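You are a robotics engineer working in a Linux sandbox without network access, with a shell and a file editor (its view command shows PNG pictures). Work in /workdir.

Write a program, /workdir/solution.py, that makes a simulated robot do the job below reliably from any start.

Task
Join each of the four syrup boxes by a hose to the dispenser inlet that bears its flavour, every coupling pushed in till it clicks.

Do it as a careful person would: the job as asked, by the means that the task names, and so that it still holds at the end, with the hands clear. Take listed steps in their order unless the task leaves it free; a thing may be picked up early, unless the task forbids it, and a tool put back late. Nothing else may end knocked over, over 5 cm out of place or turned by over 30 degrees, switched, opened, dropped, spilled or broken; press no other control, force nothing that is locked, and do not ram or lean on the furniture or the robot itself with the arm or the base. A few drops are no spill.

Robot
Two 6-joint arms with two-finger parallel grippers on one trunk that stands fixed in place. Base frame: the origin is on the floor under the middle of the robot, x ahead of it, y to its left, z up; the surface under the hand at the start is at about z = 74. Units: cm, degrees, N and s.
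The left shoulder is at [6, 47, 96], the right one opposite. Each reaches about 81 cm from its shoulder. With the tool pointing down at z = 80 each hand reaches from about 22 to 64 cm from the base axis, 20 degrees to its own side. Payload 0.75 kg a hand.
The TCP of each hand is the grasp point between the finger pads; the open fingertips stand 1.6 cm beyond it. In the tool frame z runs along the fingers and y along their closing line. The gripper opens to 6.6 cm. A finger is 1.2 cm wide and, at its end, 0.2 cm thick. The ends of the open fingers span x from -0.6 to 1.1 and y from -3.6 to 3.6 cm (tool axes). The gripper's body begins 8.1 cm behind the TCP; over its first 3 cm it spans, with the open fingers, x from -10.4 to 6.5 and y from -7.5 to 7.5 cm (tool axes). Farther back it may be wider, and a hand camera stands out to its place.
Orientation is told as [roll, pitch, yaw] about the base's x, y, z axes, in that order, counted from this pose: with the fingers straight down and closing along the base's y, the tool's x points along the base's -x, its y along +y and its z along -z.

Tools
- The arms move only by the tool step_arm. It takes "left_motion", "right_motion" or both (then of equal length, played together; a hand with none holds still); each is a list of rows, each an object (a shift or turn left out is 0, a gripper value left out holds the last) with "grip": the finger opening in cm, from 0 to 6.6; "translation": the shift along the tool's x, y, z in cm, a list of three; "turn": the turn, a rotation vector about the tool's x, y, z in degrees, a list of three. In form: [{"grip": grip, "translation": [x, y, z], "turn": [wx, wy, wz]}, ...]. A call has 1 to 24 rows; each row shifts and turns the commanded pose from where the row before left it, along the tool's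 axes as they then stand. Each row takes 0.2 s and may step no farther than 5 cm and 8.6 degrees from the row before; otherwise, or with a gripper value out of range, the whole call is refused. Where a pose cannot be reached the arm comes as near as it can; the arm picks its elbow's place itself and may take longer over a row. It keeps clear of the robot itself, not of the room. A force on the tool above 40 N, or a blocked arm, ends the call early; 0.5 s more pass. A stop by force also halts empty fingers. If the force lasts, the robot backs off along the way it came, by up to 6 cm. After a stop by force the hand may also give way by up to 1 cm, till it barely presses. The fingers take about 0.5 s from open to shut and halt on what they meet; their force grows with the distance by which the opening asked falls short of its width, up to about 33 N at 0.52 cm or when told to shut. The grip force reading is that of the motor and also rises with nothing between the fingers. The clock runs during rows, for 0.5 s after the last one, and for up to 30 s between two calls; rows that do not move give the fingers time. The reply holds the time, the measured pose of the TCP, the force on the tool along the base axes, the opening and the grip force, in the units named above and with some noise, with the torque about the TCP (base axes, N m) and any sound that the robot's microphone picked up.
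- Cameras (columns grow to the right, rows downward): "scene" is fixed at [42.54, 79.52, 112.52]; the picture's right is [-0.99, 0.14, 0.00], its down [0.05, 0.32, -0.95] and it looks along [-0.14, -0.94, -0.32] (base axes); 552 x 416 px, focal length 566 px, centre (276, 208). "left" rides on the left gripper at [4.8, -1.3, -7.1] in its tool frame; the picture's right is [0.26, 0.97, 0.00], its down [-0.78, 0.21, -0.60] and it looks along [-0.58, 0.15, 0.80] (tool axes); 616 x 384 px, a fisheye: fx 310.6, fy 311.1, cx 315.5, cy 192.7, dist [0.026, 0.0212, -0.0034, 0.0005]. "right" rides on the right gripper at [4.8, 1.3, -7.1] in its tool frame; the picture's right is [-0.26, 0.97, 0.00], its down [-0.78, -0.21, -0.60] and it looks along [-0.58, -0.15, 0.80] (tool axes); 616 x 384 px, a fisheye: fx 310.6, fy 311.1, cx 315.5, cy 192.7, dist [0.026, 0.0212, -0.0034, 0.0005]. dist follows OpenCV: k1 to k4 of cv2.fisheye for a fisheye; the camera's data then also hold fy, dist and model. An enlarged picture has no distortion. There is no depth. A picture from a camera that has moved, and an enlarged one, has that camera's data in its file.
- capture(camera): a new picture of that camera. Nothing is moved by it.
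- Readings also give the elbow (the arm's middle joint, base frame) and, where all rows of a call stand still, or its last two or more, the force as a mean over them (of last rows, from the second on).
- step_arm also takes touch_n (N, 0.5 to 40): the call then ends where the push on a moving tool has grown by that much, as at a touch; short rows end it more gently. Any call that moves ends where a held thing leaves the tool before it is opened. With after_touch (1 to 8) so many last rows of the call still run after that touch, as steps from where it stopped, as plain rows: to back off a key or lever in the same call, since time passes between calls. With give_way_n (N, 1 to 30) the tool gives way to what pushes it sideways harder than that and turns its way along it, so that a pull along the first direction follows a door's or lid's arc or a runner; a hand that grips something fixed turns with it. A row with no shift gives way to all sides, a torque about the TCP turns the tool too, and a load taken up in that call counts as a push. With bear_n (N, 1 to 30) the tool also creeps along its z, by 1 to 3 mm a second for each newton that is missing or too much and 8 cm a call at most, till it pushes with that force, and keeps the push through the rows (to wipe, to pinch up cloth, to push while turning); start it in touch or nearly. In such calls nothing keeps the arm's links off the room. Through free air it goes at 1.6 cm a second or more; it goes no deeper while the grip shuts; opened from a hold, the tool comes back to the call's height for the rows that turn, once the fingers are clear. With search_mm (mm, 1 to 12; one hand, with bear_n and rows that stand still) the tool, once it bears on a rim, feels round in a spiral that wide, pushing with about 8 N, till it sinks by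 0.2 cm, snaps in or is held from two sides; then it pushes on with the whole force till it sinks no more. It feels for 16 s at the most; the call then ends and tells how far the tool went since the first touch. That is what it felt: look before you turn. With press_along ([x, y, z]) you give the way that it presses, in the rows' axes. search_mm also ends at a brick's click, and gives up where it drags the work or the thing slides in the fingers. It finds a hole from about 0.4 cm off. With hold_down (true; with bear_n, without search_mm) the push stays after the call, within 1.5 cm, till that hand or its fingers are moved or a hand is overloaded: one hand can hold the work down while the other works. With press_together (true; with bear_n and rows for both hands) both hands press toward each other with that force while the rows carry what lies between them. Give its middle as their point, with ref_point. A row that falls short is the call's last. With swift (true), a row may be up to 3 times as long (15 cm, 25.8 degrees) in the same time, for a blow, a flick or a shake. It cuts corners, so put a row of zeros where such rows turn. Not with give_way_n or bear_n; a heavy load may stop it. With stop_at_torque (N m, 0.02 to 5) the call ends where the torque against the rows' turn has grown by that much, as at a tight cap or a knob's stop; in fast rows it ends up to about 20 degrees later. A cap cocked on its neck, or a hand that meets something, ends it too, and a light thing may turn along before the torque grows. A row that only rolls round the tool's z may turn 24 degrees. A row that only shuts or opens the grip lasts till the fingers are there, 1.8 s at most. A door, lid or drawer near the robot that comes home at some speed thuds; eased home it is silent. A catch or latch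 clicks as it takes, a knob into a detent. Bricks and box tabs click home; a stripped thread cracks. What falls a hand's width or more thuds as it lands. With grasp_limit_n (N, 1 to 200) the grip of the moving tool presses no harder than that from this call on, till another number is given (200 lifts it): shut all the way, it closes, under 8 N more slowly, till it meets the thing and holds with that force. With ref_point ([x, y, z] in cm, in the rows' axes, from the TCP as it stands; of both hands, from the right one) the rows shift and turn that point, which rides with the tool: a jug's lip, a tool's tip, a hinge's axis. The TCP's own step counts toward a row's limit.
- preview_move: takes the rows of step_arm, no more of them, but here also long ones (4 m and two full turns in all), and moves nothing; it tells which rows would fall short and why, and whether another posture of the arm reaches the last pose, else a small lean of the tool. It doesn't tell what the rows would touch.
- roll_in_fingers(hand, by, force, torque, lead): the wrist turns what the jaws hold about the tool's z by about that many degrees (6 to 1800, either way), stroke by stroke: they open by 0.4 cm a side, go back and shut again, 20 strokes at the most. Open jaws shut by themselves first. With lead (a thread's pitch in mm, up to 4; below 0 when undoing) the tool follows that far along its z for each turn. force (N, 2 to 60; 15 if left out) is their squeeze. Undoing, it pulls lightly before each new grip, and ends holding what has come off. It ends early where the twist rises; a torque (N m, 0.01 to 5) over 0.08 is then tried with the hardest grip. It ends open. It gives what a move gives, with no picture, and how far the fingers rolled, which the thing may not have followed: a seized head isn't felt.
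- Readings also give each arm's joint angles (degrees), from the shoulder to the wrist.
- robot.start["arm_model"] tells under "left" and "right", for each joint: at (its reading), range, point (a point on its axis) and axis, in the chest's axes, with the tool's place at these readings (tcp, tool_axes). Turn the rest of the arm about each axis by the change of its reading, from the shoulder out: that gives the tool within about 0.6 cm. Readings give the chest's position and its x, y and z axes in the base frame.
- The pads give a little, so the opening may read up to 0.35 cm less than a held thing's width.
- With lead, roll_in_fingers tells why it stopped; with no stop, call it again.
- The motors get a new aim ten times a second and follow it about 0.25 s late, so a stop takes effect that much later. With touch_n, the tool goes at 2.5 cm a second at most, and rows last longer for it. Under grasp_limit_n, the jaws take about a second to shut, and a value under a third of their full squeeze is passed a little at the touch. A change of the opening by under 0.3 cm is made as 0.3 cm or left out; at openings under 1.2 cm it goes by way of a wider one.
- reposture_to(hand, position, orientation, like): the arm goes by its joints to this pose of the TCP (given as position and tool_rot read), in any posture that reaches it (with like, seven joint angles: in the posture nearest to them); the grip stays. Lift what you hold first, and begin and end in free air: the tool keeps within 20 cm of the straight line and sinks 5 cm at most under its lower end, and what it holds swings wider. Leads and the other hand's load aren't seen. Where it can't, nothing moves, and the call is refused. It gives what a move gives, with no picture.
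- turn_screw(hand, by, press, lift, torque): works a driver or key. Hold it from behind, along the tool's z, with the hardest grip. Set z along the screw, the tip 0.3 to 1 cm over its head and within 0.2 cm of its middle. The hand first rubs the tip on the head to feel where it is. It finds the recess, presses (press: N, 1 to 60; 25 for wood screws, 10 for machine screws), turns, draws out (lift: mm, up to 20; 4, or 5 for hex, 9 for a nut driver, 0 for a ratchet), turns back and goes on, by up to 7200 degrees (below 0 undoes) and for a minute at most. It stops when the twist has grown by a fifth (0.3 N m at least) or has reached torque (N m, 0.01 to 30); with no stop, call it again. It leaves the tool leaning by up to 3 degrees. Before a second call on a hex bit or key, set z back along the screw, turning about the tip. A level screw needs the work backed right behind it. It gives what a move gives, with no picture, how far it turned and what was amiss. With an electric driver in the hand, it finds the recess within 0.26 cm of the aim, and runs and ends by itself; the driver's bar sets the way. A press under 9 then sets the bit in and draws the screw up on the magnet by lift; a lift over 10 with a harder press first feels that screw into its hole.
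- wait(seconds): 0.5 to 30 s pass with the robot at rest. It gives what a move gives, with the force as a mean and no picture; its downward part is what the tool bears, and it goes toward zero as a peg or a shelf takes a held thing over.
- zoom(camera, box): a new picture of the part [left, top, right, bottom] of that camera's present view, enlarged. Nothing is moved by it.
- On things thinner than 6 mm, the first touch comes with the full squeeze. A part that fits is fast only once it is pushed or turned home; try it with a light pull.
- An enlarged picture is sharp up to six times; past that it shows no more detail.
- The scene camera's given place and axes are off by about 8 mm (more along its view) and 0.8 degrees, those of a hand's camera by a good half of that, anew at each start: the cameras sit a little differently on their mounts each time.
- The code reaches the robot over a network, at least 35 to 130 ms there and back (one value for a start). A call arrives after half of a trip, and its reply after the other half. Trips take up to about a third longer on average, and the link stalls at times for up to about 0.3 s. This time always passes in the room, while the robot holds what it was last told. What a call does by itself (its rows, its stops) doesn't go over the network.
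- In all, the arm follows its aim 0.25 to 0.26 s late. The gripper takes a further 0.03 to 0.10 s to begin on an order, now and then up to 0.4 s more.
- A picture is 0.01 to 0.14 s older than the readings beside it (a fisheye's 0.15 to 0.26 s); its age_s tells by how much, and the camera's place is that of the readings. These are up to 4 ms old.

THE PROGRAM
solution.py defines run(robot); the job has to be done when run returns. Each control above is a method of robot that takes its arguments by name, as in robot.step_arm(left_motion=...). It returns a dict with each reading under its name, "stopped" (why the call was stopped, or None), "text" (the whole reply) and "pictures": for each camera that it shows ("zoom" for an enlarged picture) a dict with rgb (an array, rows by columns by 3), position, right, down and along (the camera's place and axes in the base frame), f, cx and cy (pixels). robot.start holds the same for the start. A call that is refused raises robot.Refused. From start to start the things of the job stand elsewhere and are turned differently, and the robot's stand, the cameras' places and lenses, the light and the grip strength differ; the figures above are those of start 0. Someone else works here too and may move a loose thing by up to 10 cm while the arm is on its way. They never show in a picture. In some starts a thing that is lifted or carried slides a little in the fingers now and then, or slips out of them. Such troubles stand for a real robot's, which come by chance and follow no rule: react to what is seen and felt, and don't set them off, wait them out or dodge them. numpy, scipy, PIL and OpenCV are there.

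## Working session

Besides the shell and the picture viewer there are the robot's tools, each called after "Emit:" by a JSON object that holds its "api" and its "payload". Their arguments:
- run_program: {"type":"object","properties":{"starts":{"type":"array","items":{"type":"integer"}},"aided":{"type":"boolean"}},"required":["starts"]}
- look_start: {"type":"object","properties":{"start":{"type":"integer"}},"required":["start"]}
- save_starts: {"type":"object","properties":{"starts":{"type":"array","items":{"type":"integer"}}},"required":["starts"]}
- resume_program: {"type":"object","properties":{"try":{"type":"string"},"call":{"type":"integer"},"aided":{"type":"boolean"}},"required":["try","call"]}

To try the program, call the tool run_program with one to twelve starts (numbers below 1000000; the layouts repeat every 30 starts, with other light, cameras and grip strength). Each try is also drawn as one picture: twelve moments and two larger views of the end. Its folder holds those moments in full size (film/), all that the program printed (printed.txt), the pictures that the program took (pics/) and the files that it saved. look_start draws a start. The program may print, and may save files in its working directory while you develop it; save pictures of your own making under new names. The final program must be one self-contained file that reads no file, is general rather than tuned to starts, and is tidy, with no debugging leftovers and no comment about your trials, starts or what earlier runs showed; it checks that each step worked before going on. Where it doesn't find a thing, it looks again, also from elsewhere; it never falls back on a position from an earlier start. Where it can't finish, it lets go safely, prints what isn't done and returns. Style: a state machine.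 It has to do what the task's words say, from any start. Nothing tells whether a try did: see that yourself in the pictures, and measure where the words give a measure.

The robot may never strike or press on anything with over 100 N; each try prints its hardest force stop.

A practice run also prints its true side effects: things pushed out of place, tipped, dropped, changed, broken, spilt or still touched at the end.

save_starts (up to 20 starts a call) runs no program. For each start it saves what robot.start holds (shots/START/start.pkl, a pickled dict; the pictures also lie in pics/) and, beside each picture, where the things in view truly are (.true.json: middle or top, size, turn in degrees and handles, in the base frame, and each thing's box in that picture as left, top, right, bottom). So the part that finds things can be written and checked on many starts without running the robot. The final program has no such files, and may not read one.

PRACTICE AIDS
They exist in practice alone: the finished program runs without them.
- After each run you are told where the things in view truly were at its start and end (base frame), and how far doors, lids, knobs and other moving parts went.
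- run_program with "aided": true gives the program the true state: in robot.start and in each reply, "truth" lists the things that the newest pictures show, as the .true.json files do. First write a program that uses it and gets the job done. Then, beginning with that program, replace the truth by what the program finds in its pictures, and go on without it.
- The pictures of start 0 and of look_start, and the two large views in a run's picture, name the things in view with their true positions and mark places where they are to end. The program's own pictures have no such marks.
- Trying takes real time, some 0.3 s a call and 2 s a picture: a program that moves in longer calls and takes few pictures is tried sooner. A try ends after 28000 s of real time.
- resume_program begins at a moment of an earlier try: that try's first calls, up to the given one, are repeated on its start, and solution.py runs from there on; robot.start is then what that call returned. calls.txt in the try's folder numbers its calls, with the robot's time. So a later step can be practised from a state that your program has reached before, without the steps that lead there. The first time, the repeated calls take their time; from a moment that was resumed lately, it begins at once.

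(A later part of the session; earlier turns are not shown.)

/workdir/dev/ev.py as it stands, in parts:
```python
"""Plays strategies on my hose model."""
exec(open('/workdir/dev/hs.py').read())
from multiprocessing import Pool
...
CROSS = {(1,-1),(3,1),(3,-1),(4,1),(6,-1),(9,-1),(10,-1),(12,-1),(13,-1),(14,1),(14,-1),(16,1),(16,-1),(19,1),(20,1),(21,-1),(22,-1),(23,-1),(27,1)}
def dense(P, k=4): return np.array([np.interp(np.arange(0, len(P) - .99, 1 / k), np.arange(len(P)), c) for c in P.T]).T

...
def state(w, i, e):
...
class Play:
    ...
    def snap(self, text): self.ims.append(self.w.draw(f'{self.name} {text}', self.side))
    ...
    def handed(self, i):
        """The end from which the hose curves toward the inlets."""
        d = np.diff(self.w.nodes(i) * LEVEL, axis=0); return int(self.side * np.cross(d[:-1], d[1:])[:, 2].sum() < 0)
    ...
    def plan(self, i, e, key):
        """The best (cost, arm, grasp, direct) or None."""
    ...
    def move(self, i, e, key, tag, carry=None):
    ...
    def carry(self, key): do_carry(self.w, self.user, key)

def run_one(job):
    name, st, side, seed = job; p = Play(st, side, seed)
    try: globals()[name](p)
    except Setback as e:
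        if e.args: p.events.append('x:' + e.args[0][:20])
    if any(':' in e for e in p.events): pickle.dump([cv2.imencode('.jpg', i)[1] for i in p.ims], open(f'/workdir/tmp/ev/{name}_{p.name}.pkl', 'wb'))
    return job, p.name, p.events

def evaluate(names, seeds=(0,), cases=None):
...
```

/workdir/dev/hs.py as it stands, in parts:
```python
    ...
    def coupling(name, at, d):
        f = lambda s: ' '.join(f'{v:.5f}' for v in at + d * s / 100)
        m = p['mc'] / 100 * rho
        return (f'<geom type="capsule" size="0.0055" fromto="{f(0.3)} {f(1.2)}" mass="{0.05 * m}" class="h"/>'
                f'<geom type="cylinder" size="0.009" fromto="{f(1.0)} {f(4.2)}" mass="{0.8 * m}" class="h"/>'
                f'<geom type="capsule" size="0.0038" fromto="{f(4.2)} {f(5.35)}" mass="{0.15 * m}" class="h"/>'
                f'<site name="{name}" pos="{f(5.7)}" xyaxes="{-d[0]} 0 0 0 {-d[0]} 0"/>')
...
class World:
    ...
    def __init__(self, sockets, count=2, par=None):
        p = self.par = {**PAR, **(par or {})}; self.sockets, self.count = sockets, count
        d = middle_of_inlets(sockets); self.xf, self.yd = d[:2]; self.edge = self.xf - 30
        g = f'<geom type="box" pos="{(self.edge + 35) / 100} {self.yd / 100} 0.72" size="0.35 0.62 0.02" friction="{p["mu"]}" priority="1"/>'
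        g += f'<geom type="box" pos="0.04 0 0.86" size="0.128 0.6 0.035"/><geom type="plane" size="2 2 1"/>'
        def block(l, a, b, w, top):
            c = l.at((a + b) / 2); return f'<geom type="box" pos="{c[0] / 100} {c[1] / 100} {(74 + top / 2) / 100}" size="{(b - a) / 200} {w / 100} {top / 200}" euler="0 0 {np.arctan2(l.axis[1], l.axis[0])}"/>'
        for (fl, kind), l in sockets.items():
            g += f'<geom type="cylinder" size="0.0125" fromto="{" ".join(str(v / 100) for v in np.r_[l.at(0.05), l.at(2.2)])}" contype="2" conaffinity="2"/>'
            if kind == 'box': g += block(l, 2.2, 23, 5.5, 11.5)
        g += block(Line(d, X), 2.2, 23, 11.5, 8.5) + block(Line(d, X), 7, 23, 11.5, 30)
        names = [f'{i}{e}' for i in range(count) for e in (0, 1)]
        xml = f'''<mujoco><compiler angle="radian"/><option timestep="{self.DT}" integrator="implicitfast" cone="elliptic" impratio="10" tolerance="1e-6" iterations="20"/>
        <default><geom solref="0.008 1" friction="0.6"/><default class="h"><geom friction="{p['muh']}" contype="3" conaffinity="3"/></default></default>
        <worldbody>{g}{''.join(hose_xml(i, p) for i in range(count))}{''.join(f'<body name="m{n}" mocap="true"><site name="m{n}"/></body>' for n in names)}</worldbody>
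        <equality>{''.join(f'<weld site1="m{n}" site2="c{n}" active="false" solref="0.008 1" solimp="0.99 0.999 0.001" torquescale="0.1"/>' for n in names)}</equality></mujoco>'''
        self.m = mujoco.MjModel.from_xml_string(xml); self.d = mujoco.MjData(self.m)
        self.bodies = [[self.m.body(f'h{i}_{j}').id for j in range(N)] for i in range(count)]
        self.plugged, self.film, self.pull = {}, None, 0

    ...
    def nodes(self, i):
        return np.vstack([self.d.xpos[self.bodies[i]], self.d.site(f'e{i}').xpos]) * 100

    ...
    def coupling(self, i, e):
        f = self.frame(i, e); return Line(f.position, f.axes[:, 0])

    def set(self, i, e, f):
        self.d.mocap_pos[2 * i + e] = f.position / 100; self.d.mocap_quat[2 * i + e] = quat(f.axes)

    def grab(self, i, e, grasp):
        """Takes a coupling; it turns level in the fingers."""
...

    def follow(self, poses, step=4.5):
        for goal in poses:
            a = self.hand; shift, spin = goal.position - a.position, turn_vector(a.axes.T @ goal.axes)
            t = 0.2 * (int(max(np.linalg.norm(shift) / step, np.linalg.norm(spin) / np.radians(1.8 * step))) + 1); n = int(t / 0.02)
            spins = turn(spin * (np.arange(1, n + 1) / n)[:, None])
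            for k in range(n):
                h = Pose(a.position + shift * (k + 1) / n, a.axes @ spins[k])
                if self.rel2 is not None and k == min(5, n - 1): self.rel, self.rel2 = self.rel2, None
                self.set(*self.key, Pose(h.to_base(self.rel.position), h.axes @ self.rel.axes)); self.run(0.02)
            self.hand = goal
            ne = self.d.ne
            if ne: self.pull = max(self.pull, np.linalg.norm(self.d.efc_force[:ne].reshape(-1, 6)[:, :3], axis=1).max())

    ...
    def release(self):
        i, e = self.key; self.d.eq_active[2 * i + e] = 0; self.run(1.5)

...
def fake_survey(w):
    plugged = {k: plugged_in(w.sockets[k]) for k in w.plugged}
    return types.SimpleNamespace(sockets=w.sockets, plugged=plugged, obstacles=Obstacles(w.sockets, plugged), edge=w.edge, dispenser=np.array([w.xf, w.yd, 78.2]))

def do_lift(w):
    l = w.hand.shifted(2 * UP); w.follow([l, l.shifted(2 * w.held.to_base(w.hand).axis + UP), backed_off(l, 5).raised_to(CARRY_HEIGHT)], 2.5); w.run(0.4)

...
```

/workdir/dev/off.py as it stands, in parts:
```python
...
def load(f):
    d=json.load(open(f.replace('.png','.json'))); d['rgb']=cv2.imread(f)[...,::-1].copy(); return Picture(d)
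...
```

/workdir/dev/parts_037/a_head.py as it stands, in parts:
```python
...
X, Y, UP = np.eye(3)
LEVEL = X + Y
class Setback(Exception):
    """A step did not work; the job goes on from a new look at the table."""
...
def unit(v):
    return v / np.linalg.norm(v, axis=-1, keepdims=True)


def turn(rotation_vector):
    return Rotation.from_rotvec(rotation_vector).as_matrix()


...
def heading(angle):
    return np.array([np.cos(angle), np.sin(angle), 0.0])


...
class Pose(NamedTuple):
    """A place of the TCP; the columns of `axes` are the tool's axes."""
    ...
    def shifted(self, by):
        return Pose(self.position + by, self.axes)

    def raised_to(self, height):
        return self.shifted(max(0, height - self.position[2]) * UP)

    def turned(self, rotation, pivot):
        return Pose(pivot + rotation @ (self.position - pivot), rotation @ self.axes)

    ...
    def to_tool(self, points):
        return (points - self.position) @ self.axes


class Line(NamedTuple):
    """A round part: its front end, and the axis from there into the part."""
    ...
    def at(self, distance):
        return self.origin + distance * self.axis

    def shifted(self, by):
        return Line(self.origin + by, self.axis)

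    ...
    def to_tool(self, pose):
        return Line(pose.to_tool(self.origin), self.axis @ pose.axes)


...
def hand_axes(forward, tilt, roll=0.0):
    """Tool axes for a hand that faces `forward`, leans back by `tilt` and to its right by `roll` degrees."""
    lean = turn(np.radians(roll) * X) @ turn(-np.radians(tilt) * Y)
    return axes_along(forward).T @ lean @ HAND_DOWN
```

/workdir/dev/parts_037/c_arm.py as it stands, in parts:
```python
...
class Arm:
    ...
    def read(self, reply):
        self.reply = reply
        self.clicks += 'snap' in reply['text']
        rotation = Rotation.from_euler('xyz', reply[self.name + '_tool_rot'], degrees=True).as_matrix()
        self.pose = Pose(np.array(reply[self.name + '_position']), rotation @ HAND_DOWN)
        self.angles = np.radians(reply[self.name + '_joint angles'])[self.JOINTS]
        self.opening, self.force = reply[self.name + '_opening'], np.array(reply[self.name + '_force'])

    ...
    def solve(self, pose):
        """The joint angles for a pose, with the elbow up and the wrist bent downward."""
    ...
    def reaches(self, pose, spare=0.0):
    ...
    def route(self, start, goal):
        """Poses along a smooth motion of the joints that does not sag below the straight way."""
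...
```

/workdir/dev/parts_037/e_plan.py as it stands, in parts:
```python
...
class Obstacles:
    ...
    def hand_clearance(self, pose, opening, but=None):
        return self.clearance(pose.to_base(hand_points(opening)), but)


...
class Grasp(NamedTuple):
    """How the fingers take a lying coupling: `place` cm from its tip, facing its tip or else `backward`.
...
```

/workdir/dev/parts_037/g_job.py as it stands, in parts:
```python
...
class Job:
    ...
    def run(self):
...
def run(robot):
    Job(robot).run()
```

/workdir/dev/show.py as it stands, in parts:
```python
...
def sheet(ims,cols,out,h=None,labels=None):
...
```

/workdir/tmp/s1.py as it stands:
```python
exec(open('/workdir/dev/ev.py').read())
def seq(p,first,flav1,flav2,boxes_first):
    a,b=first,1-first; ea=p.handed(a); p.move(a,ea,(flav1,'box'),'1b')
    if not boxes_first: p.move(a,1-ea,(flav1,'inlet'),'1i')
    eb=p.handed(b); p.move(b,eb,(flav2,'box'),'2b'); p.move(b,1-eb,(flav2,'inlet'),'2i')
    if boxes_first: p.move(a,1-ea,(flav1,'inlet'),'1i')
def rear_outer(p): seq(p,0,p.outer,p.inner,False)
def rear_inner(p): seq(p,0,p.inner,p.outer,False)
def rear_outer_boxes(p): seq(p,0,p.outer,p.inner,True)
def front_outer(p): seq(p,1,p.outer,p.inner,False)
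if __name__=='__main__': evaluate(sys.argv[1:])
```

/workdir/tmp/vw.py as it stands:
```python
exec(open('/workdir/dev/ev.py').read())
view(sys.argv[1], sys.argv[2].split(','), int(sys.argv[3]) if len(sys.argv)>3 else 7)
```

```bash
cd /workdir; cat > tmp/s4.py <<'EOF'
exec(open('/workdir/tmp/s1.py').read().rsplit("if __name__",1)[0])
import copy
def save(p):
    w=p.w; d=w.d
    return dict(q=d.qpos.copy(),v=d.qvel.copy(),mp=d.mocap_pos.copy(),mq=d.mocap_quat.copy(),eq=d.eq_active.copy(),plugged=dict(w.plugged),events=list(p.events))
def restore(p,s):
    w=p.w; d=w.d; d.qpos[:]=s['q']; d.qvel[:]=s['v']; d.mocap_pos[:]=s['mp']; d.mocap_quat[:]=s['mq']; d.eq_active[:]=s['eq']; w.plugged=dict(s['plugged']); mujoco.mj_forward(w.m,d); w.pull=0; p.events=[]; p.ims=[]
def stage1(job):
    first,st,side,seed=job; p=Play(st,side,seed); fl=getattr(p,first)
    try:
        e=p.handed(0); p.move(0,e,(fl,'box'),'1b'); p.move(0,1-e,(fl,'inlet'),'1i')
    except Setback: return job,None
    return job,save(p)
def cache(first):
    f=f'/workdir/tmp/stage1_{first}.pkl'
    if not os.path.exists(f):
        with Pool(2) as pool: pickle.dump(dict(pool.map(stage1,[(first,st,side,0) for st in range(30) for side in (1,-1)],2)),open(f,'wb'))
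    return pickle.load(open(f,'rb'))
def aloft(p,x,y,z,h=0):
    w=p.w; pos=np.array([w.xf+x,w.yd+p.side*y,z]); t0=np.clip(25+1.35*(z-89),25,90)
    for back in range(0,30,2):
        q=pos+back*unit((p.user.shoulder-pos)*LEVEL)
        for t,hh in sorted(itertools.product((0,10,-10,20),range(-60,61,10)),key=lambda o:abs(o[1]-h)+abs(o[0])):
            pose=Pose(q,hand_axes(heading(np.radians(hh*p.side)),t0+t))
            if abs(hh-h)<=30 and p.user.reaches(pose,0.7): return pose
    raise Setback('unreach')
def fly(p,W,film=False):
    for k,wp in enumerate(W):
        goal=aloft(p,*wp)
        p.w.follow(p.user.route(p.w.hand,goal) if k==0 else [goal],3); p.w.run(0.5 if k else 1.0)
        if film: p.snap(str(wp))
def judge(p,i,e,key):
    w=p.w; st=state(w,i,e); c=w.coupling(i,e); m=c.at(3.1); pl=p.plan(i,e,key) if st!='fell' else None
    P=np.vstack([dense(w.nodes(1-i)), dense(w.nodes(i))[20:-20] if 0 else (dense(w.nodes(i))[24:] if e==0 else dense(w.nodes(i))[:-24])])
    gap=cdist(P[:,:2],c.at(np.array([[1.],[3],[5]]))[:,:2]).min()
    return dict(state=st,x=m[0]-w.xf,y=(m[1]-w.yd)*p.side,h=np.degrees(np.arctan2(-c.axis[1]*p.side,-c.axis[0])),gap=gap,plan=None if pl is None else 'direct' if pl[3] else 'shift',pull=w.pull)
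C={}
def trial(job):
    first,st,side,W,wrong,film=job
    if first not in C: C[first]=cache(first)
    s=C[first][first,st,side,0]; p=Play(st,side,0); e=p.handed(1)^wrong; restore(p,s); fl=p.outer if first=='inner' else p.inner
    p.user=p.arm; p.w.grab(1,e,Grasp()); p.snap('grab'); do_lift(p.w)
    fly(p,W,film); p.carry((fl,'box')); r=judge(p,1,1-e,(fl,'inlet')); p.snap(f"{r['state']} {r['plan']}"); r['name']=p.name
    return r,p.ims
def tryout(first,W,cases,wrong=0,film=False):
    with Pool(2) as pool: R=pool.map(trial,[(first,st,side,W,wrong,film) for st,side in cases],1)
    A=np.array([[r[k] for k in ('x','y','h','gap')] for r,_ in R])
    print(first,W,'wrong'*wrong,'\n   mean',A.mean(0).round(1),'sd',A.std(0).round(1),'gap<2.5:',(A[:,3]<2.5).sum(),dict(Counter(r['state'] for r,_ in R)),dict(Counter(r['plan'] for r,_ in R)),'pull',[f"{r['name']}:{r['pull']:.0f}" for r,_ in R if r['pull']>4],flush=True)
    if film: sheet([i for _,I in R for i in I],len(R[0][1]),'/workdir/tmp/v.png',130)
    else: sheet([I[-1] for _,I in R],8,'/workdir/tmp/v.png',130)
    return R
APART=[(st,s) for st in range(30) for s in (1,-1) if (st,s) not in CROSS and (st,s)!=(2,1)]
if __name__=='__main__':
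    for f in ('inner','outer'):
        c=cache(f); print(f,[k[1:3] for k,v in c.items() if v is None],Counter(e for v in c.values() if v for e in v['events']))
    tryout('inner',[(-14,34,141),(-16,38,120),(-12,42,100)],APART[::7],film=True)
EOF
export OMP_NUM_THREADS=1 OPENBLAS_NUM_THREADS=1; timeout 570 python3 tmp/s4.py 2>&1 | tail -30
```

```text
inner [(2, 1)] Counter({'shift1': 35, 'shift2': 7, '1b:crowded': 1, '1i:pull': 1})
outer [(2, 1)] Counter({'shift1': 9, '1i:crowded': 2, '1b:crowded': 1, 'shift2': 1, '1i:pull': 1})
inner [(-14, 34, 141), (-16, 38, 120), (-12, 42, 100)]  
   mean [-14.   21.9 -44.    3.4] sd [ 3.4  2.8 11.1  3. ] gap<2.5: 3 {'open': 5, 'covered': 1} {'shift': 1, 'direct': 5} pull ['11L0:4']
```

View /workdir/tmp/v.png

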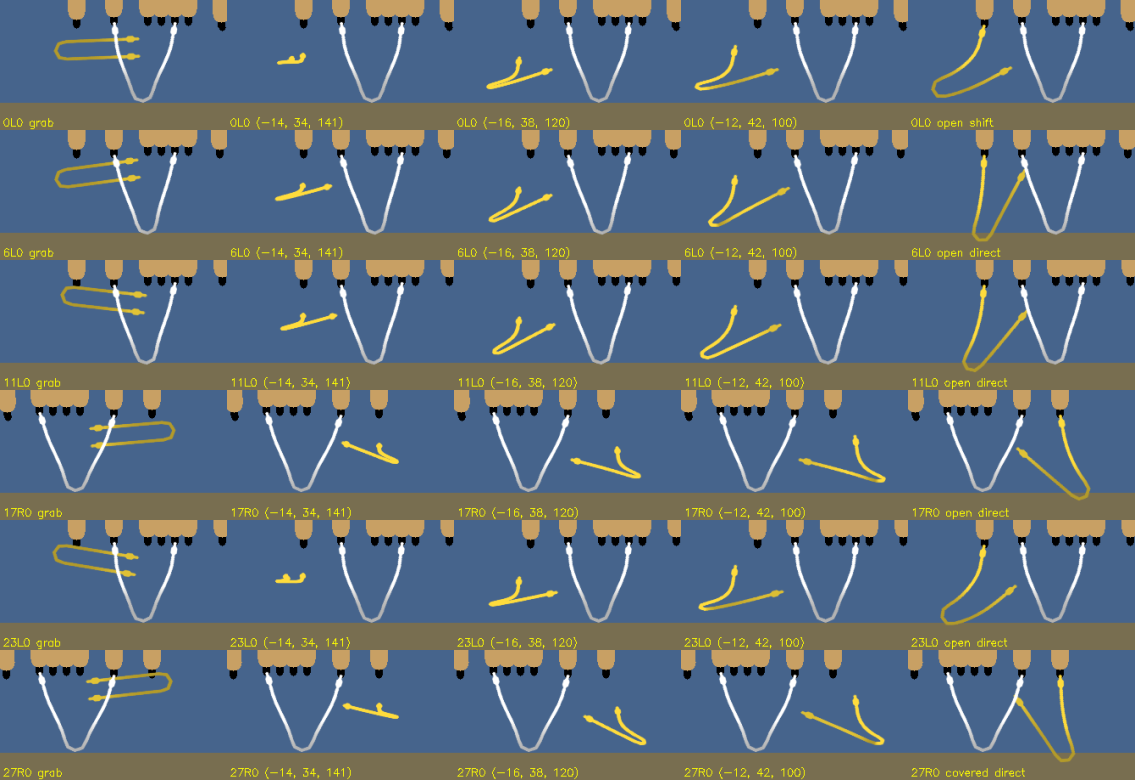

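```bash
cd /workdir; cat > tmp/s5.py <<'EOF'
exec(open('/workdir/tmp/s4.py').read().rsplit("if __name__",1)[0])
cases=APART[::2]+sorted(CROSS)[::5]
for W in ([(-14,42,141),(-14,44,120),(-10,44,100)], [(-12,46,141),(-10,46,120),(-8,42,100)], [(-12,48,125),(-8,44,100)], [(-10,52,110)], [(-16,42,141),(-12,44,110)]):
    tryout('inner',W,cases)
    os.system(f'cp tmp/v.png tmp/v{len(W)}_{W[0][1]}.png')
EOF
export OMP_NUM_THREADS=1 OPENBLAS_NUM_THREADS=1; time timeout 570 python3 tmp/s5.py 2>&1 | tail -30; ls tmp/v?_*.png
```

```text
inner [(-14, 42, 141), (-14, 44, 120), (-10, 44, 100)]  
   mean [-12.4  30.4   8.2   5.5] sd [ 4.7  9.4 56.9  3.4] gap<2.5: 6 {'open': 24} {'shift': 4, 'direct': 20} pull ['5R0:7', '11L0:6', '18L0:6']
inner [(-12, 46, 141), (-10, 46, 120), (-8, 42, 100)]  
   mean [-10.4  38.   38.9   7.4] sd [ 3.6  9.  37.3  4. ] gap<2.5: 3 {'open': 23, 'covered': 1} {'shift': 4, 'direct': 20} pull ['5R0:5', '11L0:4']
inner [(-12, 48, 125), (-8, 44, 100)]  
   mean [-9.4 30.9 15.7  4.9] sd [ 2.6 11.2 49.5  3.9] gap<2.5: 8 {'open': 22, 'tilted': 2} {'shift': 5, 'direct': 19} pull ['11L0:5']
inner [(-10, 52, 110)]  
   mean [-11.9  18.6 -48.6   1.7] sd [ 4.3  5.3 33.3  1.9] gap<2.5: 19 {'open': 19, 'covered': 3, 'tilted': 2} {'shift': 4, 'direct': 20} pull ['11L0:7']
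inner [(-16, 42, 141), (-12, 44, 110)]  
   mean [-13.3  34.3  31.8   6.6] sd [ 4.8  8.3 63.2  3.4] gap<2.5: 4 {'open': 22, 'covered': 2} {'shift': 3, 'direct': 20, None: 1} pull ['5R0:4', '7L0:4', '11L0:4']
tmp/v1_52.png
tmp/v2_42.png
tmp/v2_48.png
tmp/v3_42.png
tmp/v3_46.png
real	2m23.064s
user	4m35.109s
sys	0m0.435s
```

```bash
cd /workdir; python3 -c "
import cv2,numpy as np
cv2.imwrite('tmp/v.png',np.vstack([cv2.imread('tmp/v3_42.png'),cv2.imread('tmp/v3_46.png')]))"
```

```text
(no output)
```

View /workdir/tmp/v.png

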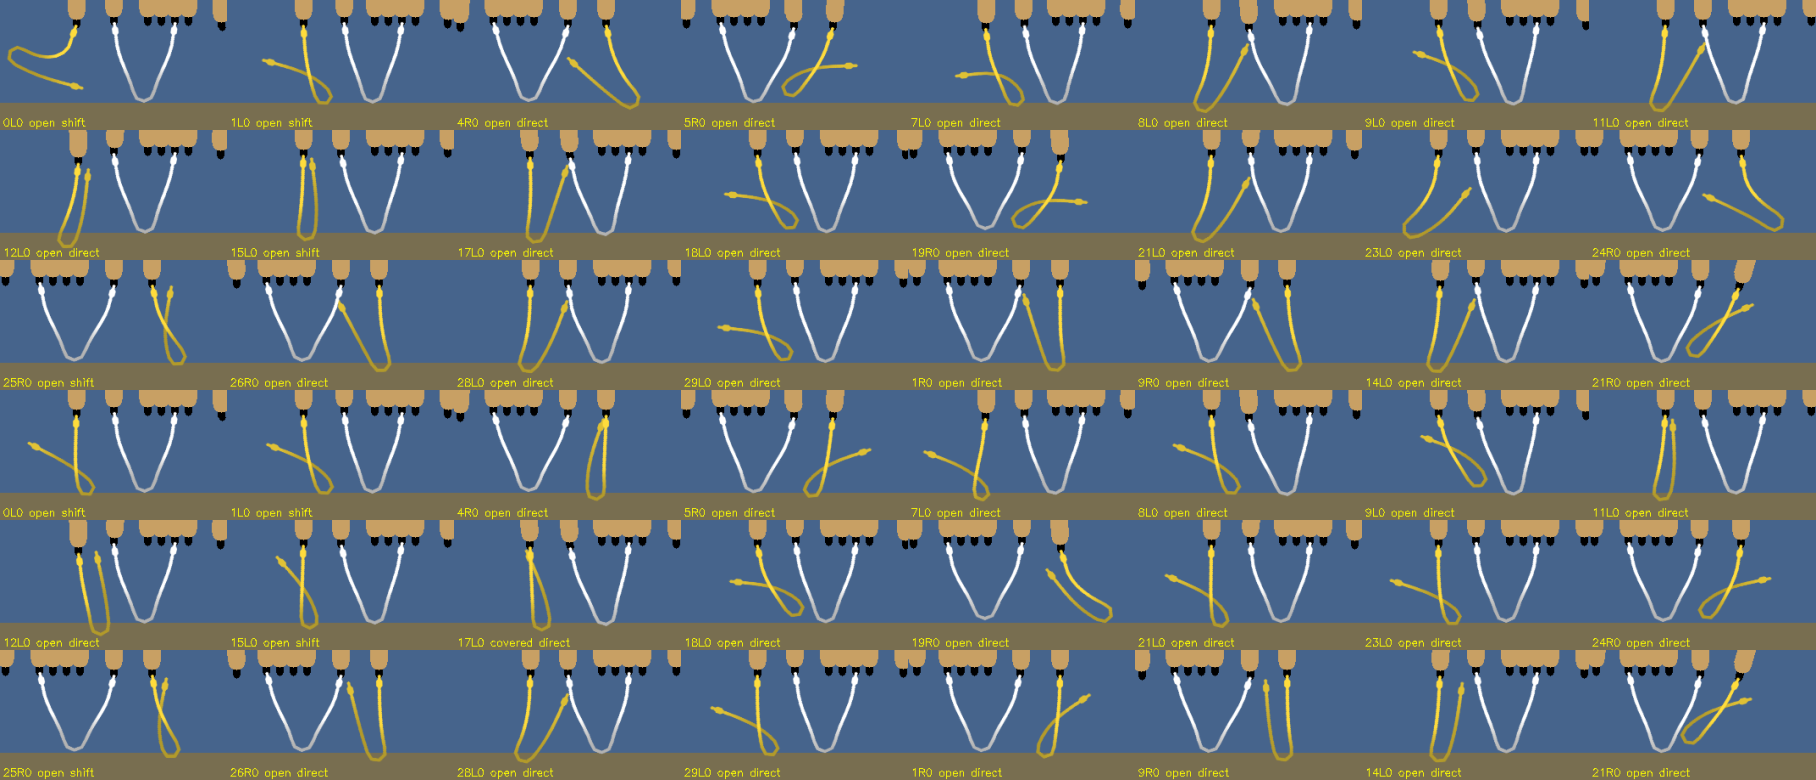

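```bash
cd /workdir; python3 - <<'EOF'
import re
s=open('dev/hs.py').read()
s=s.replace("""for n in names)}</worldbody>""","""for n in names)}<body name="mh" mocap="true"/></worldbody>""")
s=s.replace("""for n in names)}</equality>""","""for n in names)}<weld body1="mh" body2="h0_1" relpose="0 0 0 1 0 0 0" active="false" solref="0.008 1" solimp="0.99 0.999 0.001" torquescale="0.1"/></equality>""")
s=s.replace("""    def follow(self, poses, step=4.5):""","""    def grab_hose(self, i, j, hand):
        b = self.bodies[i][j]; f = Pose(self.d.xpos[b] * 100, self.d.xmat[b].reshape(3, 3).copy())
        self.key = self.count, 0; self.set(*self.key, f); self.m.eq_obj2id[2 * self.count] = b; self.d.eq_active[2 * self.count] = 1
        self.hand, self.rel, self.rel2 = hand, Pose(hand.to_tool(f.position), hand.axes.T @ f.axes), None

    def follow(self, poses, step=4.5):""")
open('dev/hs.py','w').write(s)
EOF
rm -f tmp/stage1_*.pkl
cat > tmp/s6.py <<'EOF'
exec(open('/workdir/tmp/s4.py').read().rsplit("if __name__",1)[0])
def draw(p,i,bend,way,top=104,film=False,out=8,roll=0):
    """Takes hose i near its bend and lays it with the bend here and the couplings that way (degrees from inward, + is forward)."""
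    w=p.w; P=w.nodes(i); O=np.vstack([dense(w.nodes(1-i))]+[w.coupling(1-i,e).at(np.arange(0,6.)[:,None]) for e in (0,1)]); s=fake_survey(w); arm=p.user=p.arm
    B=P[N//2]*LEVEL; u=unit(((P[0]+P[-1])/2)*LEVEL-B)
    target=np.array([w.xf+bend[0],w.yd+p.side*bend[1],0]); v=heading(np.radians(way-90)*p.side); ang=np.arctan2(np.cross(u,v)[2],u@v); R=turn(ang*UP)
    opts=[]
    for j in range(3,N-3):
        m=(P[j]+P[j+1])/2; a=unit((P[j+1]-P[j])*LEVEL); gap=cdist([m[:2]],O[:,:2]).min()
        for sg,tilt in itertools.product((1,-1),(0,20)):
            g=Grasp(3.1,tilt,0,2.6,False,True); st=Line(m-3.1*sg*a,sg*a); h=g.pose(st); end=h.turned(R,B).shifted(target-B)
            if m[2]>73.5 and all(arm.reaches(x,1) for x in (h,h.raised_to(top),end,end.raised_to(top))) and s.obstacles.hand_clearance(h,3)>0.7 and abs(arm.solve(h)-arm.solve(end)).max()<2.2:
                opts.append((abs(j+.5-N/2)*.7+3*max(0,3-gap)+tilt/20+abs(arm.solve(h)[5])*.3,j,h,end,gap))
    if not opts: p.events.append('d:nograsp'); p.snap('nograsp'); return
    c,j,h,end,gap=min(opts,key=lambda o:o[0])
    if gap<1.8: p.events.append('d:crowded')
    w.grab_hose(i,j,h); w.pull=0
    def rolled(q,d): return q.turned(turn(np.radians(roll)*np.cross(UP,d)),q.position)
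    away=h.shifted(3*UP-out*u)
    if not arm.reaches(away): away=h.shifted(3*UP)
    up=rolled(away.raised_to(top),u)
    w.follow([h.shifted(2*UP),away,up],3); w.run(0.5)
    if film: p.snap(f'up {j}')
    over=rolled(end.shifted((8+roll/5)*v).raised_to(top),v)
    w.follow(arm.route(w.hand,over),3); w.run(0.7)
    if film: p.snap('over')
    w.follow([end.shifted(8*UP+1*v),end.shifted(0.5*UP)],2.5); w.release()
    if w.pull>4: p.events.append('d:pull')
    w.pull=0; p.snap('drawn')
def touching(w): return cdist(dense(w.nodes(0))[:,:2],dense(w.nodes(1))[:,:2]).min()<1.2
def b4(p):
    if touching(p.w): draw(p,1,(-5,50),-4,film=True,top=108,roll=30)
    if touching(p.w): p.events.append('still')
    e=p.handed(0); p.move(0,e,(p.inner,'box'),'1b'); p.move(0,1-e,(p.inner,'inlet'),'1i')
    draw(p,1,(-17,56),0)
    e=p.handed(1); p.move(1,e,(p.outer,'box'),'2b'); p.move(1,1-e,(p.outer,'inlet'),'2i')
def unhook(job):
    st,side,seed,kw=job; p=Play(st,side,seed); t=touching(p.w); draw(p,1,film=True,**kw); return p.name,t,touching(p.w),p.events,p.ims
if __name__=='__main__':
    for kw in (dict(bend=(-5,50),way=-4,top=108,roll=30),):
        with Pool(2) as pool: R=pool.map(unhook,[(st,s,0,kw) for st,s in sorted(CROSS)],1)
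        print([r[:4] for r in R]); sheet([i for r in R for i in (r[4]+[0*r[4][0]]*3)[:4]],8,'/workdir/tmp/v.png',130)
EOF
export OMP_NUM_THREADS=1 OPENBLAS_NUM_THREADS=1; time timeout 570 python3 tmp/s6.py 2>&1 | tail -30
```

```text
[('1R0', np.True_, np.False_, []), ('3R0', np.True_, np.True_, []), ('3L0', np.True_, np.False_, []), ('4L0', np.True_, np.True_, []), ('6R0', np.True_, np.False_, []), ('9R0', np.True_, np.True_, []), ('10R0', np.True_, np.False_, []), ('12R0', np.True_, np.False_, []), ('13R0', np.True_, np.True_, []), ('14R0', np.True_, np.False_, []), ('14L0', np.True_, np.True_, []), ('16R0', np.True_, np.False_, []), ('16L0', np.True_, np.True_, []), ('19L0', np.True_, np.True_, []), ('20L0', np.True_, np.False_, []), ('21R0', np.True_, np.True_, []), ('22R0', np.True_, np.True_, []), ('23R0', np.True_, np.False_, []), ('27L0', np.True_, np.True_, [])]
real	0m15.606s
user	0m29.599s
sys	0m0.122s
```

View /workdir/tmp/v.png

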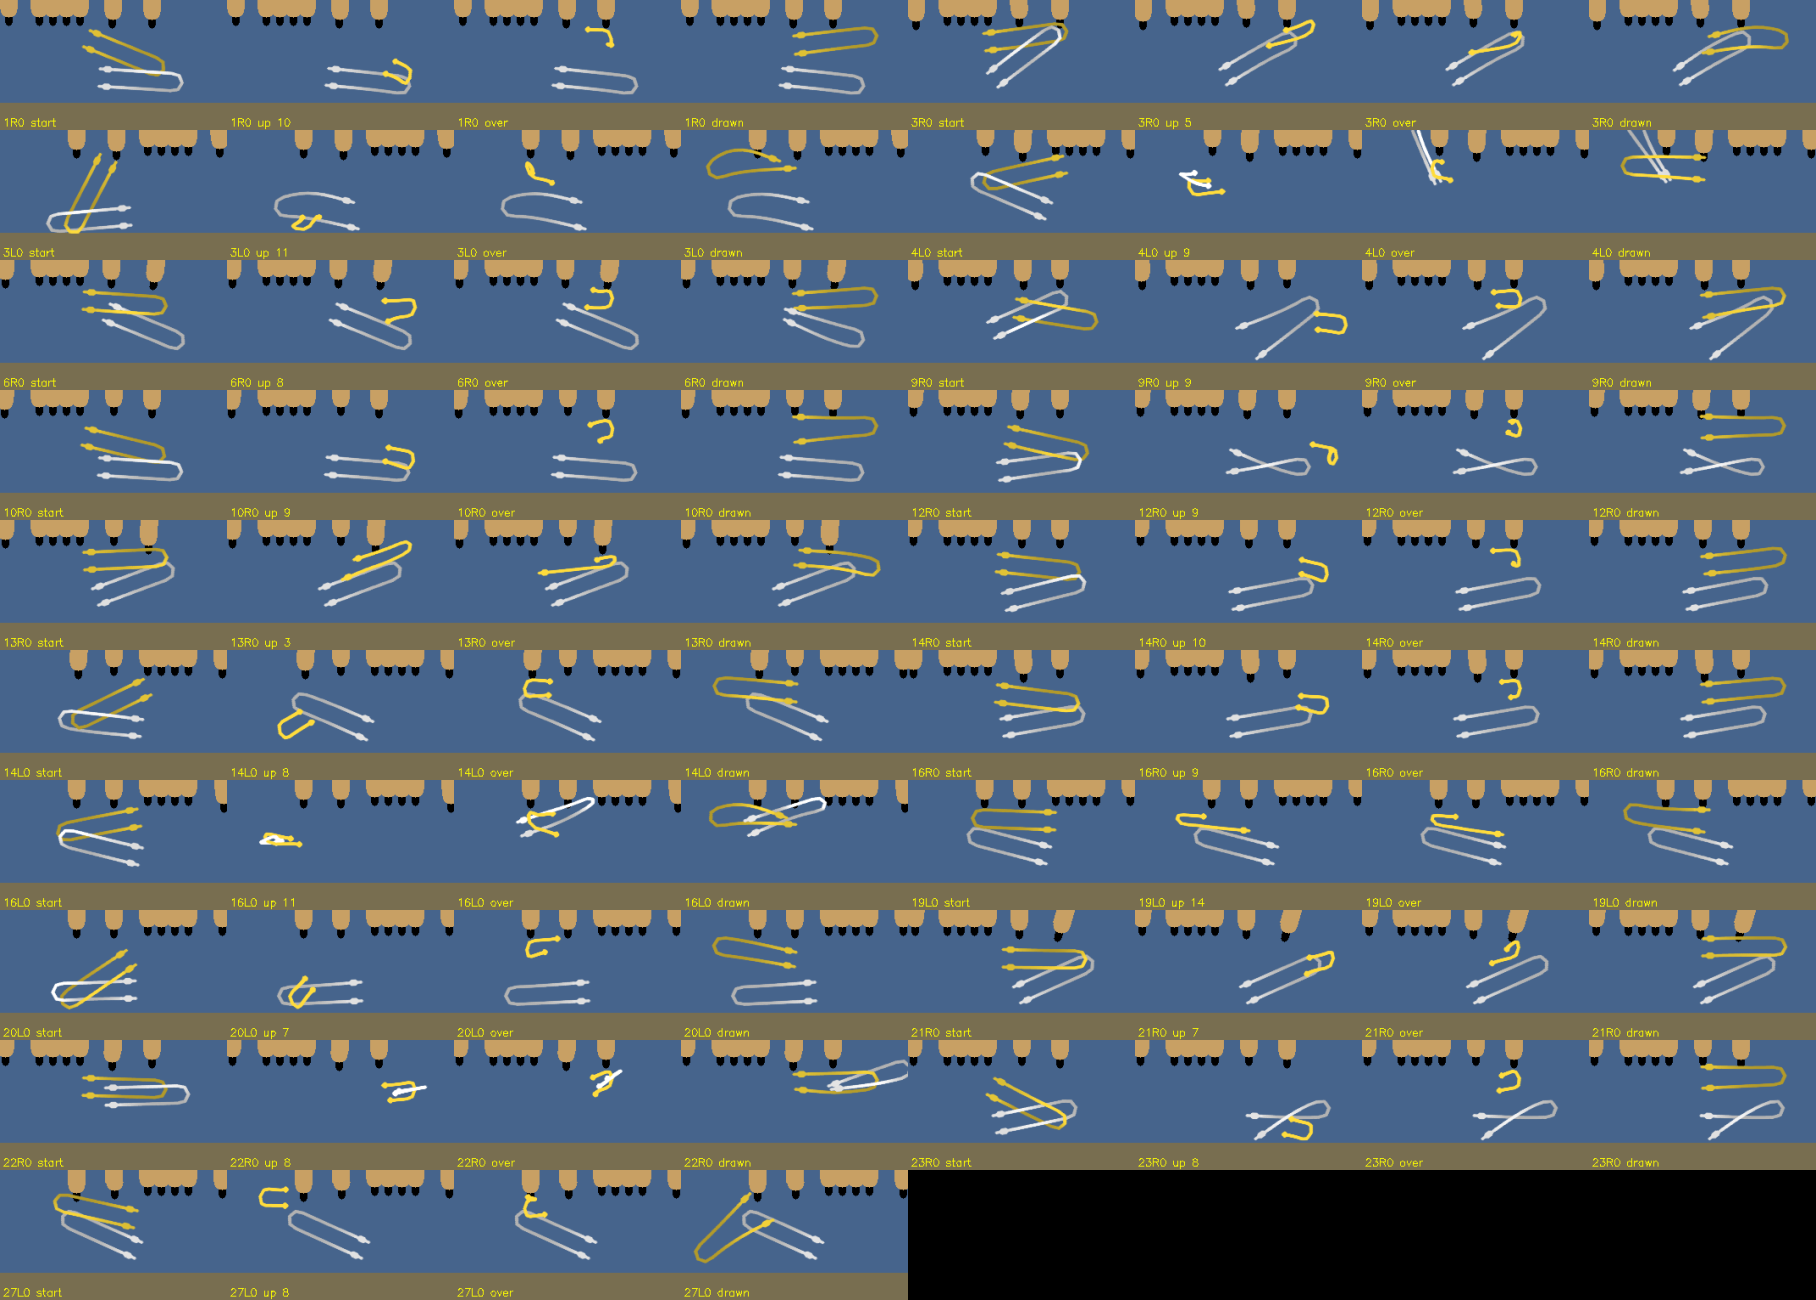

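```bash
cd /workdir; cat > tmp/s7.py <<'EOF'
exec(open('/workdir/tmp/s6.py').read().rsplit("if __name__",1)[0])
def b4n(p):
    e=p.handed(0); p.move(0,e,(p.inner,'box'),'1b'); p.move(0,1-e,(p.inner,'inlet'),'1i')
    draw(p,1,(-17,56),0)
    e=p.handed(1); p.move(1,e,(p.outer,'box'),'2b'); p.move(1,1-e,(p.outer,'inlet'),'2i')
    p.events.append('z:')
if __name__=='__main__':
    globals()['b4n']=b4n
    evaluate(['b4n'])
EOF
sed -i "s/if any(':' in e for e in p.events): pickle.dump/if 1: pickle.dump/" dev/ev.py; sed -i "/p.events.append('z:')/d" tmp/s7.py
export OMP_NUM_THREADS=1 OPENBLAS_NUM_THREADS=1; time timeout 570 python3 tmp/s7.py 2>&1 | tail -30
```

```text
b4n apart 14/41 troubled {'1b:fell': 1, '1i:pull': 1, '2b:crowded': 1, '2b:nograsp': 5, '2b:pull': 3, '2i:covered': 6, '2i:pull': 1, 'd:nograsp': 1, 'shift1': 36, 'shift2': 6} 
      0R0! 2L0! 2R0 5R0 6L0 7L0! 8R0! 10L0! 11R0 15L0 17L0 20R0 22L0 29L0
b4n crossed 5/19 troubled {'1b:crowded': 1, '2b:covered': 1, '2b:pull': 1, '2bs:crowded': 1, '2i:covered': 1, '2i:crowded': 1, '2i:nograsp': 1, 'd:nograsp': 3, 'shift1': 12, 'shift2': 1} 
      3L0 6R0 12R0 13R0! 16R0
   204 s
real	3m24.839s
user	6m33.009s
sys	0m0.194s
```

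```bash
cd /workdir; python3 tmp/vw.py b4n 0R0,2R0,5R0,6L0,7L0,8R0,10L0,11R0,15L0 9
```

```text
(no output)
```

View /workdir/tmp/v.png

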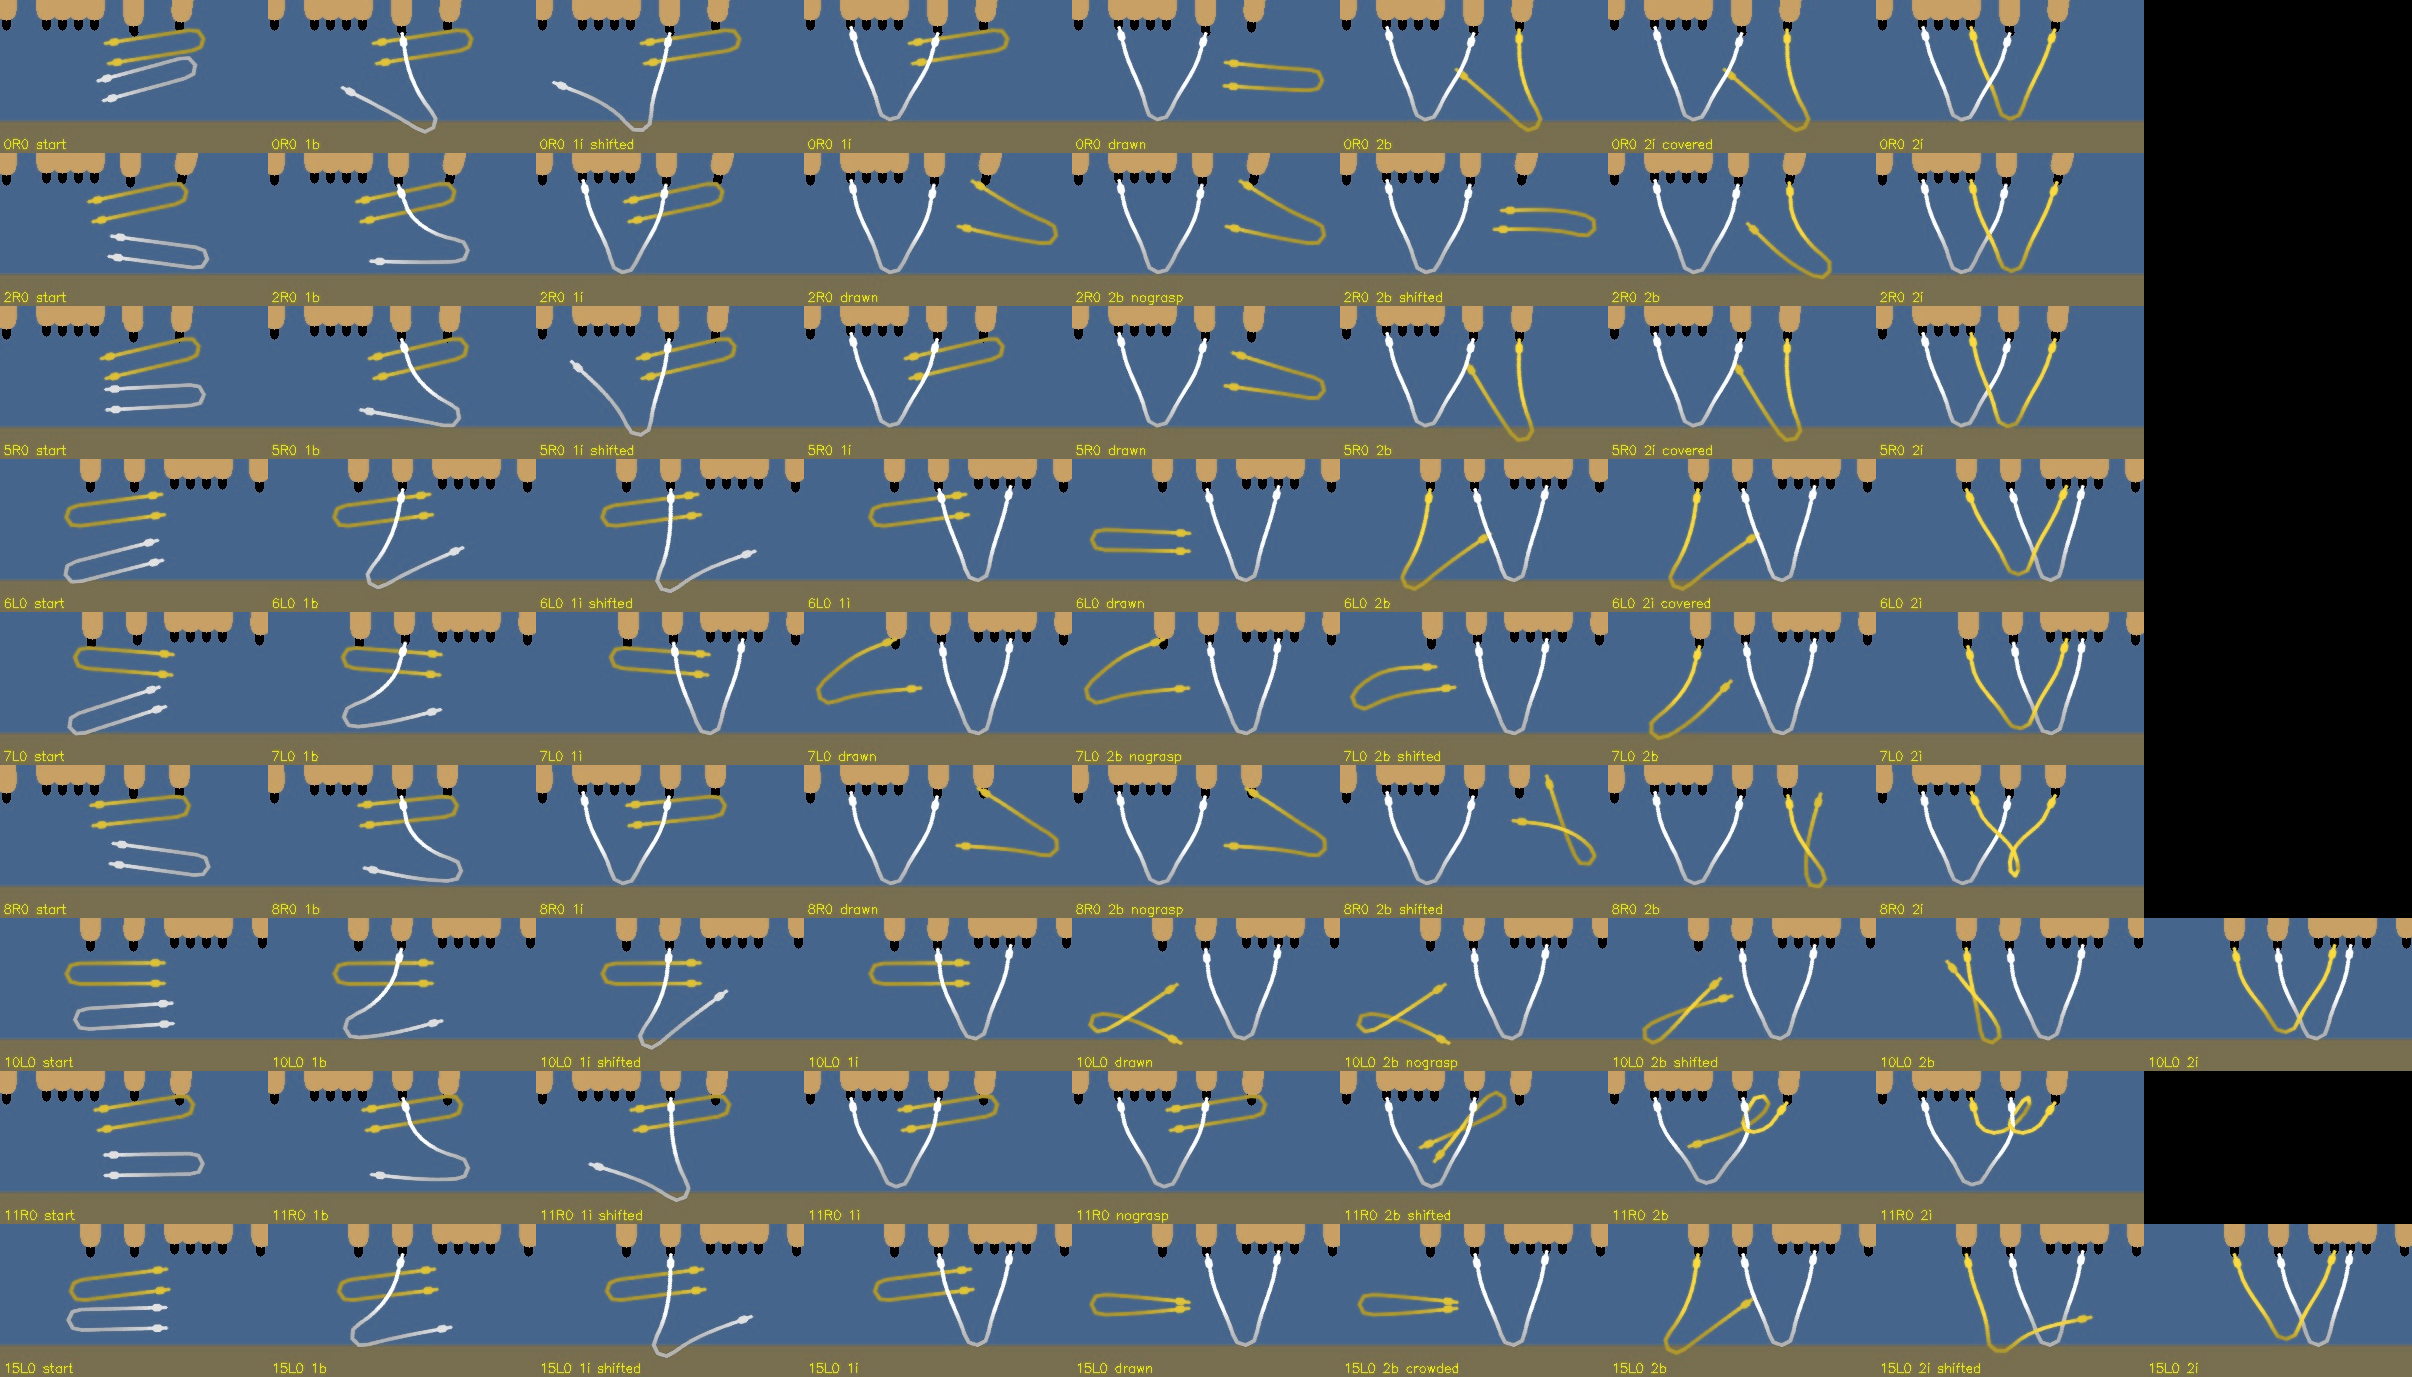

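```bash
cd /workdir; cat > tmp/s8.py <<'EOF'
exec(open('/workdir/tmp/s4.py').read().rsplit("if __name__",1)[0])
def drag(p,i,bend=(-21,58),way=0,high=3,run=12,over=0,film=False):
    w=p.w; P=w.nodes(i); O=np.vstack([dense(w.nodes(1-i))]+[w.coupling(1-i,e).at(np.arange(0,6.)[:,None]) for e in (0,1)]); s=fake_survey(w); arm=p.user=p.arm
    B=P[N//2]*LEVEL; u=unit(((P[0]+P[-1])/2)*LEVEL-B)
    target=np.array([w.xf+bend[0],w.yd+p.side*bend[1],0]); v=heading(np.radians(way-90)*p.side); ang=np.arctan2(np.cross(u,v)[2],u@v); R=turn(ang*UP)
    opts=[]; why=Counter()
    for j in range(1,N-1):
        m=(P[j]+P[j+1])/2; a=unit((P[j+1]-P[j])*LEVEL); gap=cdist([m[:2]],O[:,:2]).min()
        for sg,tilt,roll in itertools.product((1,-1),(0,20),(0,10,-10)):
            g=Grasp(3.1,tilt,roll,2.6,False,True); st=Line(m-3.1*sg*a,sg*a); h=g.pose(st); end=h.turned(R,B).shifted(target-B); mid=end.shifted(run*v+high*UP)
            t=[m[2]>73.5 and m[0]>w.edge,arm.reaches(h,1),arm.reaches(mid,1) and arm.reaches(end,1),s.obstacles.hand_clearance(h,3)>0.5]
            if all(t) and abs(arm.solve(h)-arm.solve(end)).max()<2.4:
                opts.append((abs(j+.5-N/2)*.7+3*max(0,3-gap)+tilt/20+abs(roll)/8+abs(arm.solve(h)[5])*.3,j,h,mid,end,gap))
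            else: why[t.index(False) if not all(t) else 9]+=1
    if not opts: p.events.append('d:nograsp'); p.snap(f'nograsp {dict(why)}'); return
    c,j,h,mid,end,gap=min(opts,key=lambda o:o[0])
    if gap<1.8: p.events.append('d:crowded')
    w.grab_hose(i,j,h); w.pull=0
    first=h.shifted(2.5*UP); w.follow([first]+arm.route(first,mid),3)
    if film: p.snap(f'mid {j}')
    w.follow([end.shifted(high*UP-over*v),end.shifted(0.5*UP)],2.5); w.release()
    if w.pull>4: p.events.append('d:pull')
    w.pull=0; p.snap(f'drawn {j}')
def trial(job):
    st,side,kw,via=job
    if 'inner' not in C: C['inner']=cache('inner')
    s=C['inner']['inner',st,side,0]; p=Play(st,side,0); restore(p,s); p.snap('')
    drag(p,1,**kw); e=p.handed(1); w=p.w
    def carry(key):
        if via: fly(p,via)
        p.carry(key)
    try: p.move(1,e,(p.outer,'box'),'2b',carry)
    except Setback: pass
    r=judge(p,1,1-e,(p.outer,'inlet')); r['name']=p.name; r['events']=p.events
    return r,[p.ims[0],p.ims[1],p.ims[-1]]
def tryout(kw,via,cases,out='v'):
    with Pool(2) as pool: R=pool.map(trial,[(st,side,kw,via) for st,side in cases],1)
    A=np.array([[r[k] for k in ('x','y','h','gap')] for r,_ in R])
    print(kw,via,'\n   mean',A.mean(0).round(1),'sd',A.std(0).round(1),'gap<2.5:',(A[:,3]<2.5).sum(),'of',len(R),dict(Counter(r['state'] for r,_ in R)),dict(Counter(r['plan'] for r,_ in R)),[(r['name'],*r['events']) for r,_ in R if r['events']],flush=True)
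    sheet([i for _,I in R for i in I],9,f'/workdir/tmp/{out}.png',115)
if __name__=='__main__':
    cache('inner'); cases=APART[::2]+sorted(CROSS)[::2]
    tryout({},None,cases)
    tryout({},[(-8,44,90)],cases,'v2')
    tryout(dict(high=10,over=4),None,cases,'v3')
EOF
export OMP_NUM_THREADS=1 OPENBLAS_NUM_THREADS=1; time timeout 570 python3 tmp/s8.py 2>&1 | tail -30
```

```text
{} None 
   mean [-18.7  21.4 -64.4   5.4] sd [ 4.2  3.9 21.   3.2] gap<2.5: 6 of 30 {'open': 28, 'covered': 2} {'shift': 5, 'direct': 25} [('19R0', 'd:nograsp'), ('6R0', '2b:nograsp', 'shift1'), ('13R0', 'd:nograsp', 'shift1', '2bs:crowded', '2b:pull')]
{} [(-8, 44, 90)] 
   mean [-18.2  21.  -62.4   5.2] sd [ 4.4  5.2 20.2  3.5] gap<2.5: 8 of 30 {'open': 28, 'covered': 2} {'shift': 5, 'direct': 25} [('19R0', 'd:nograsp'), ('6R0', '2b:nograsp', 'shift1'), ('13R0', 'd:nograsp', 'shift1', '2bs:crowded', '2b:pull')]
{'high': 10, 'over': 4} None 
   mean [-20.3  21.7 -71.2   6.3] sd [ 3.9  4.1 18.2  3.4] gap<2.5: 4 of 30 {'open': 29, 'covered': 1} {'shift': 6, 'direct': 24} [('19R0', 'd:nograsp'), ('6R0', '2b:crowded'), ('13R0', 'd:nograsp', 'shift1', '2bs:crowded', '2b:pull'), ('20L0', '2b:crowded')]
real	4m57.481s
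user	8m28.772s
sys	0m0.685s
```

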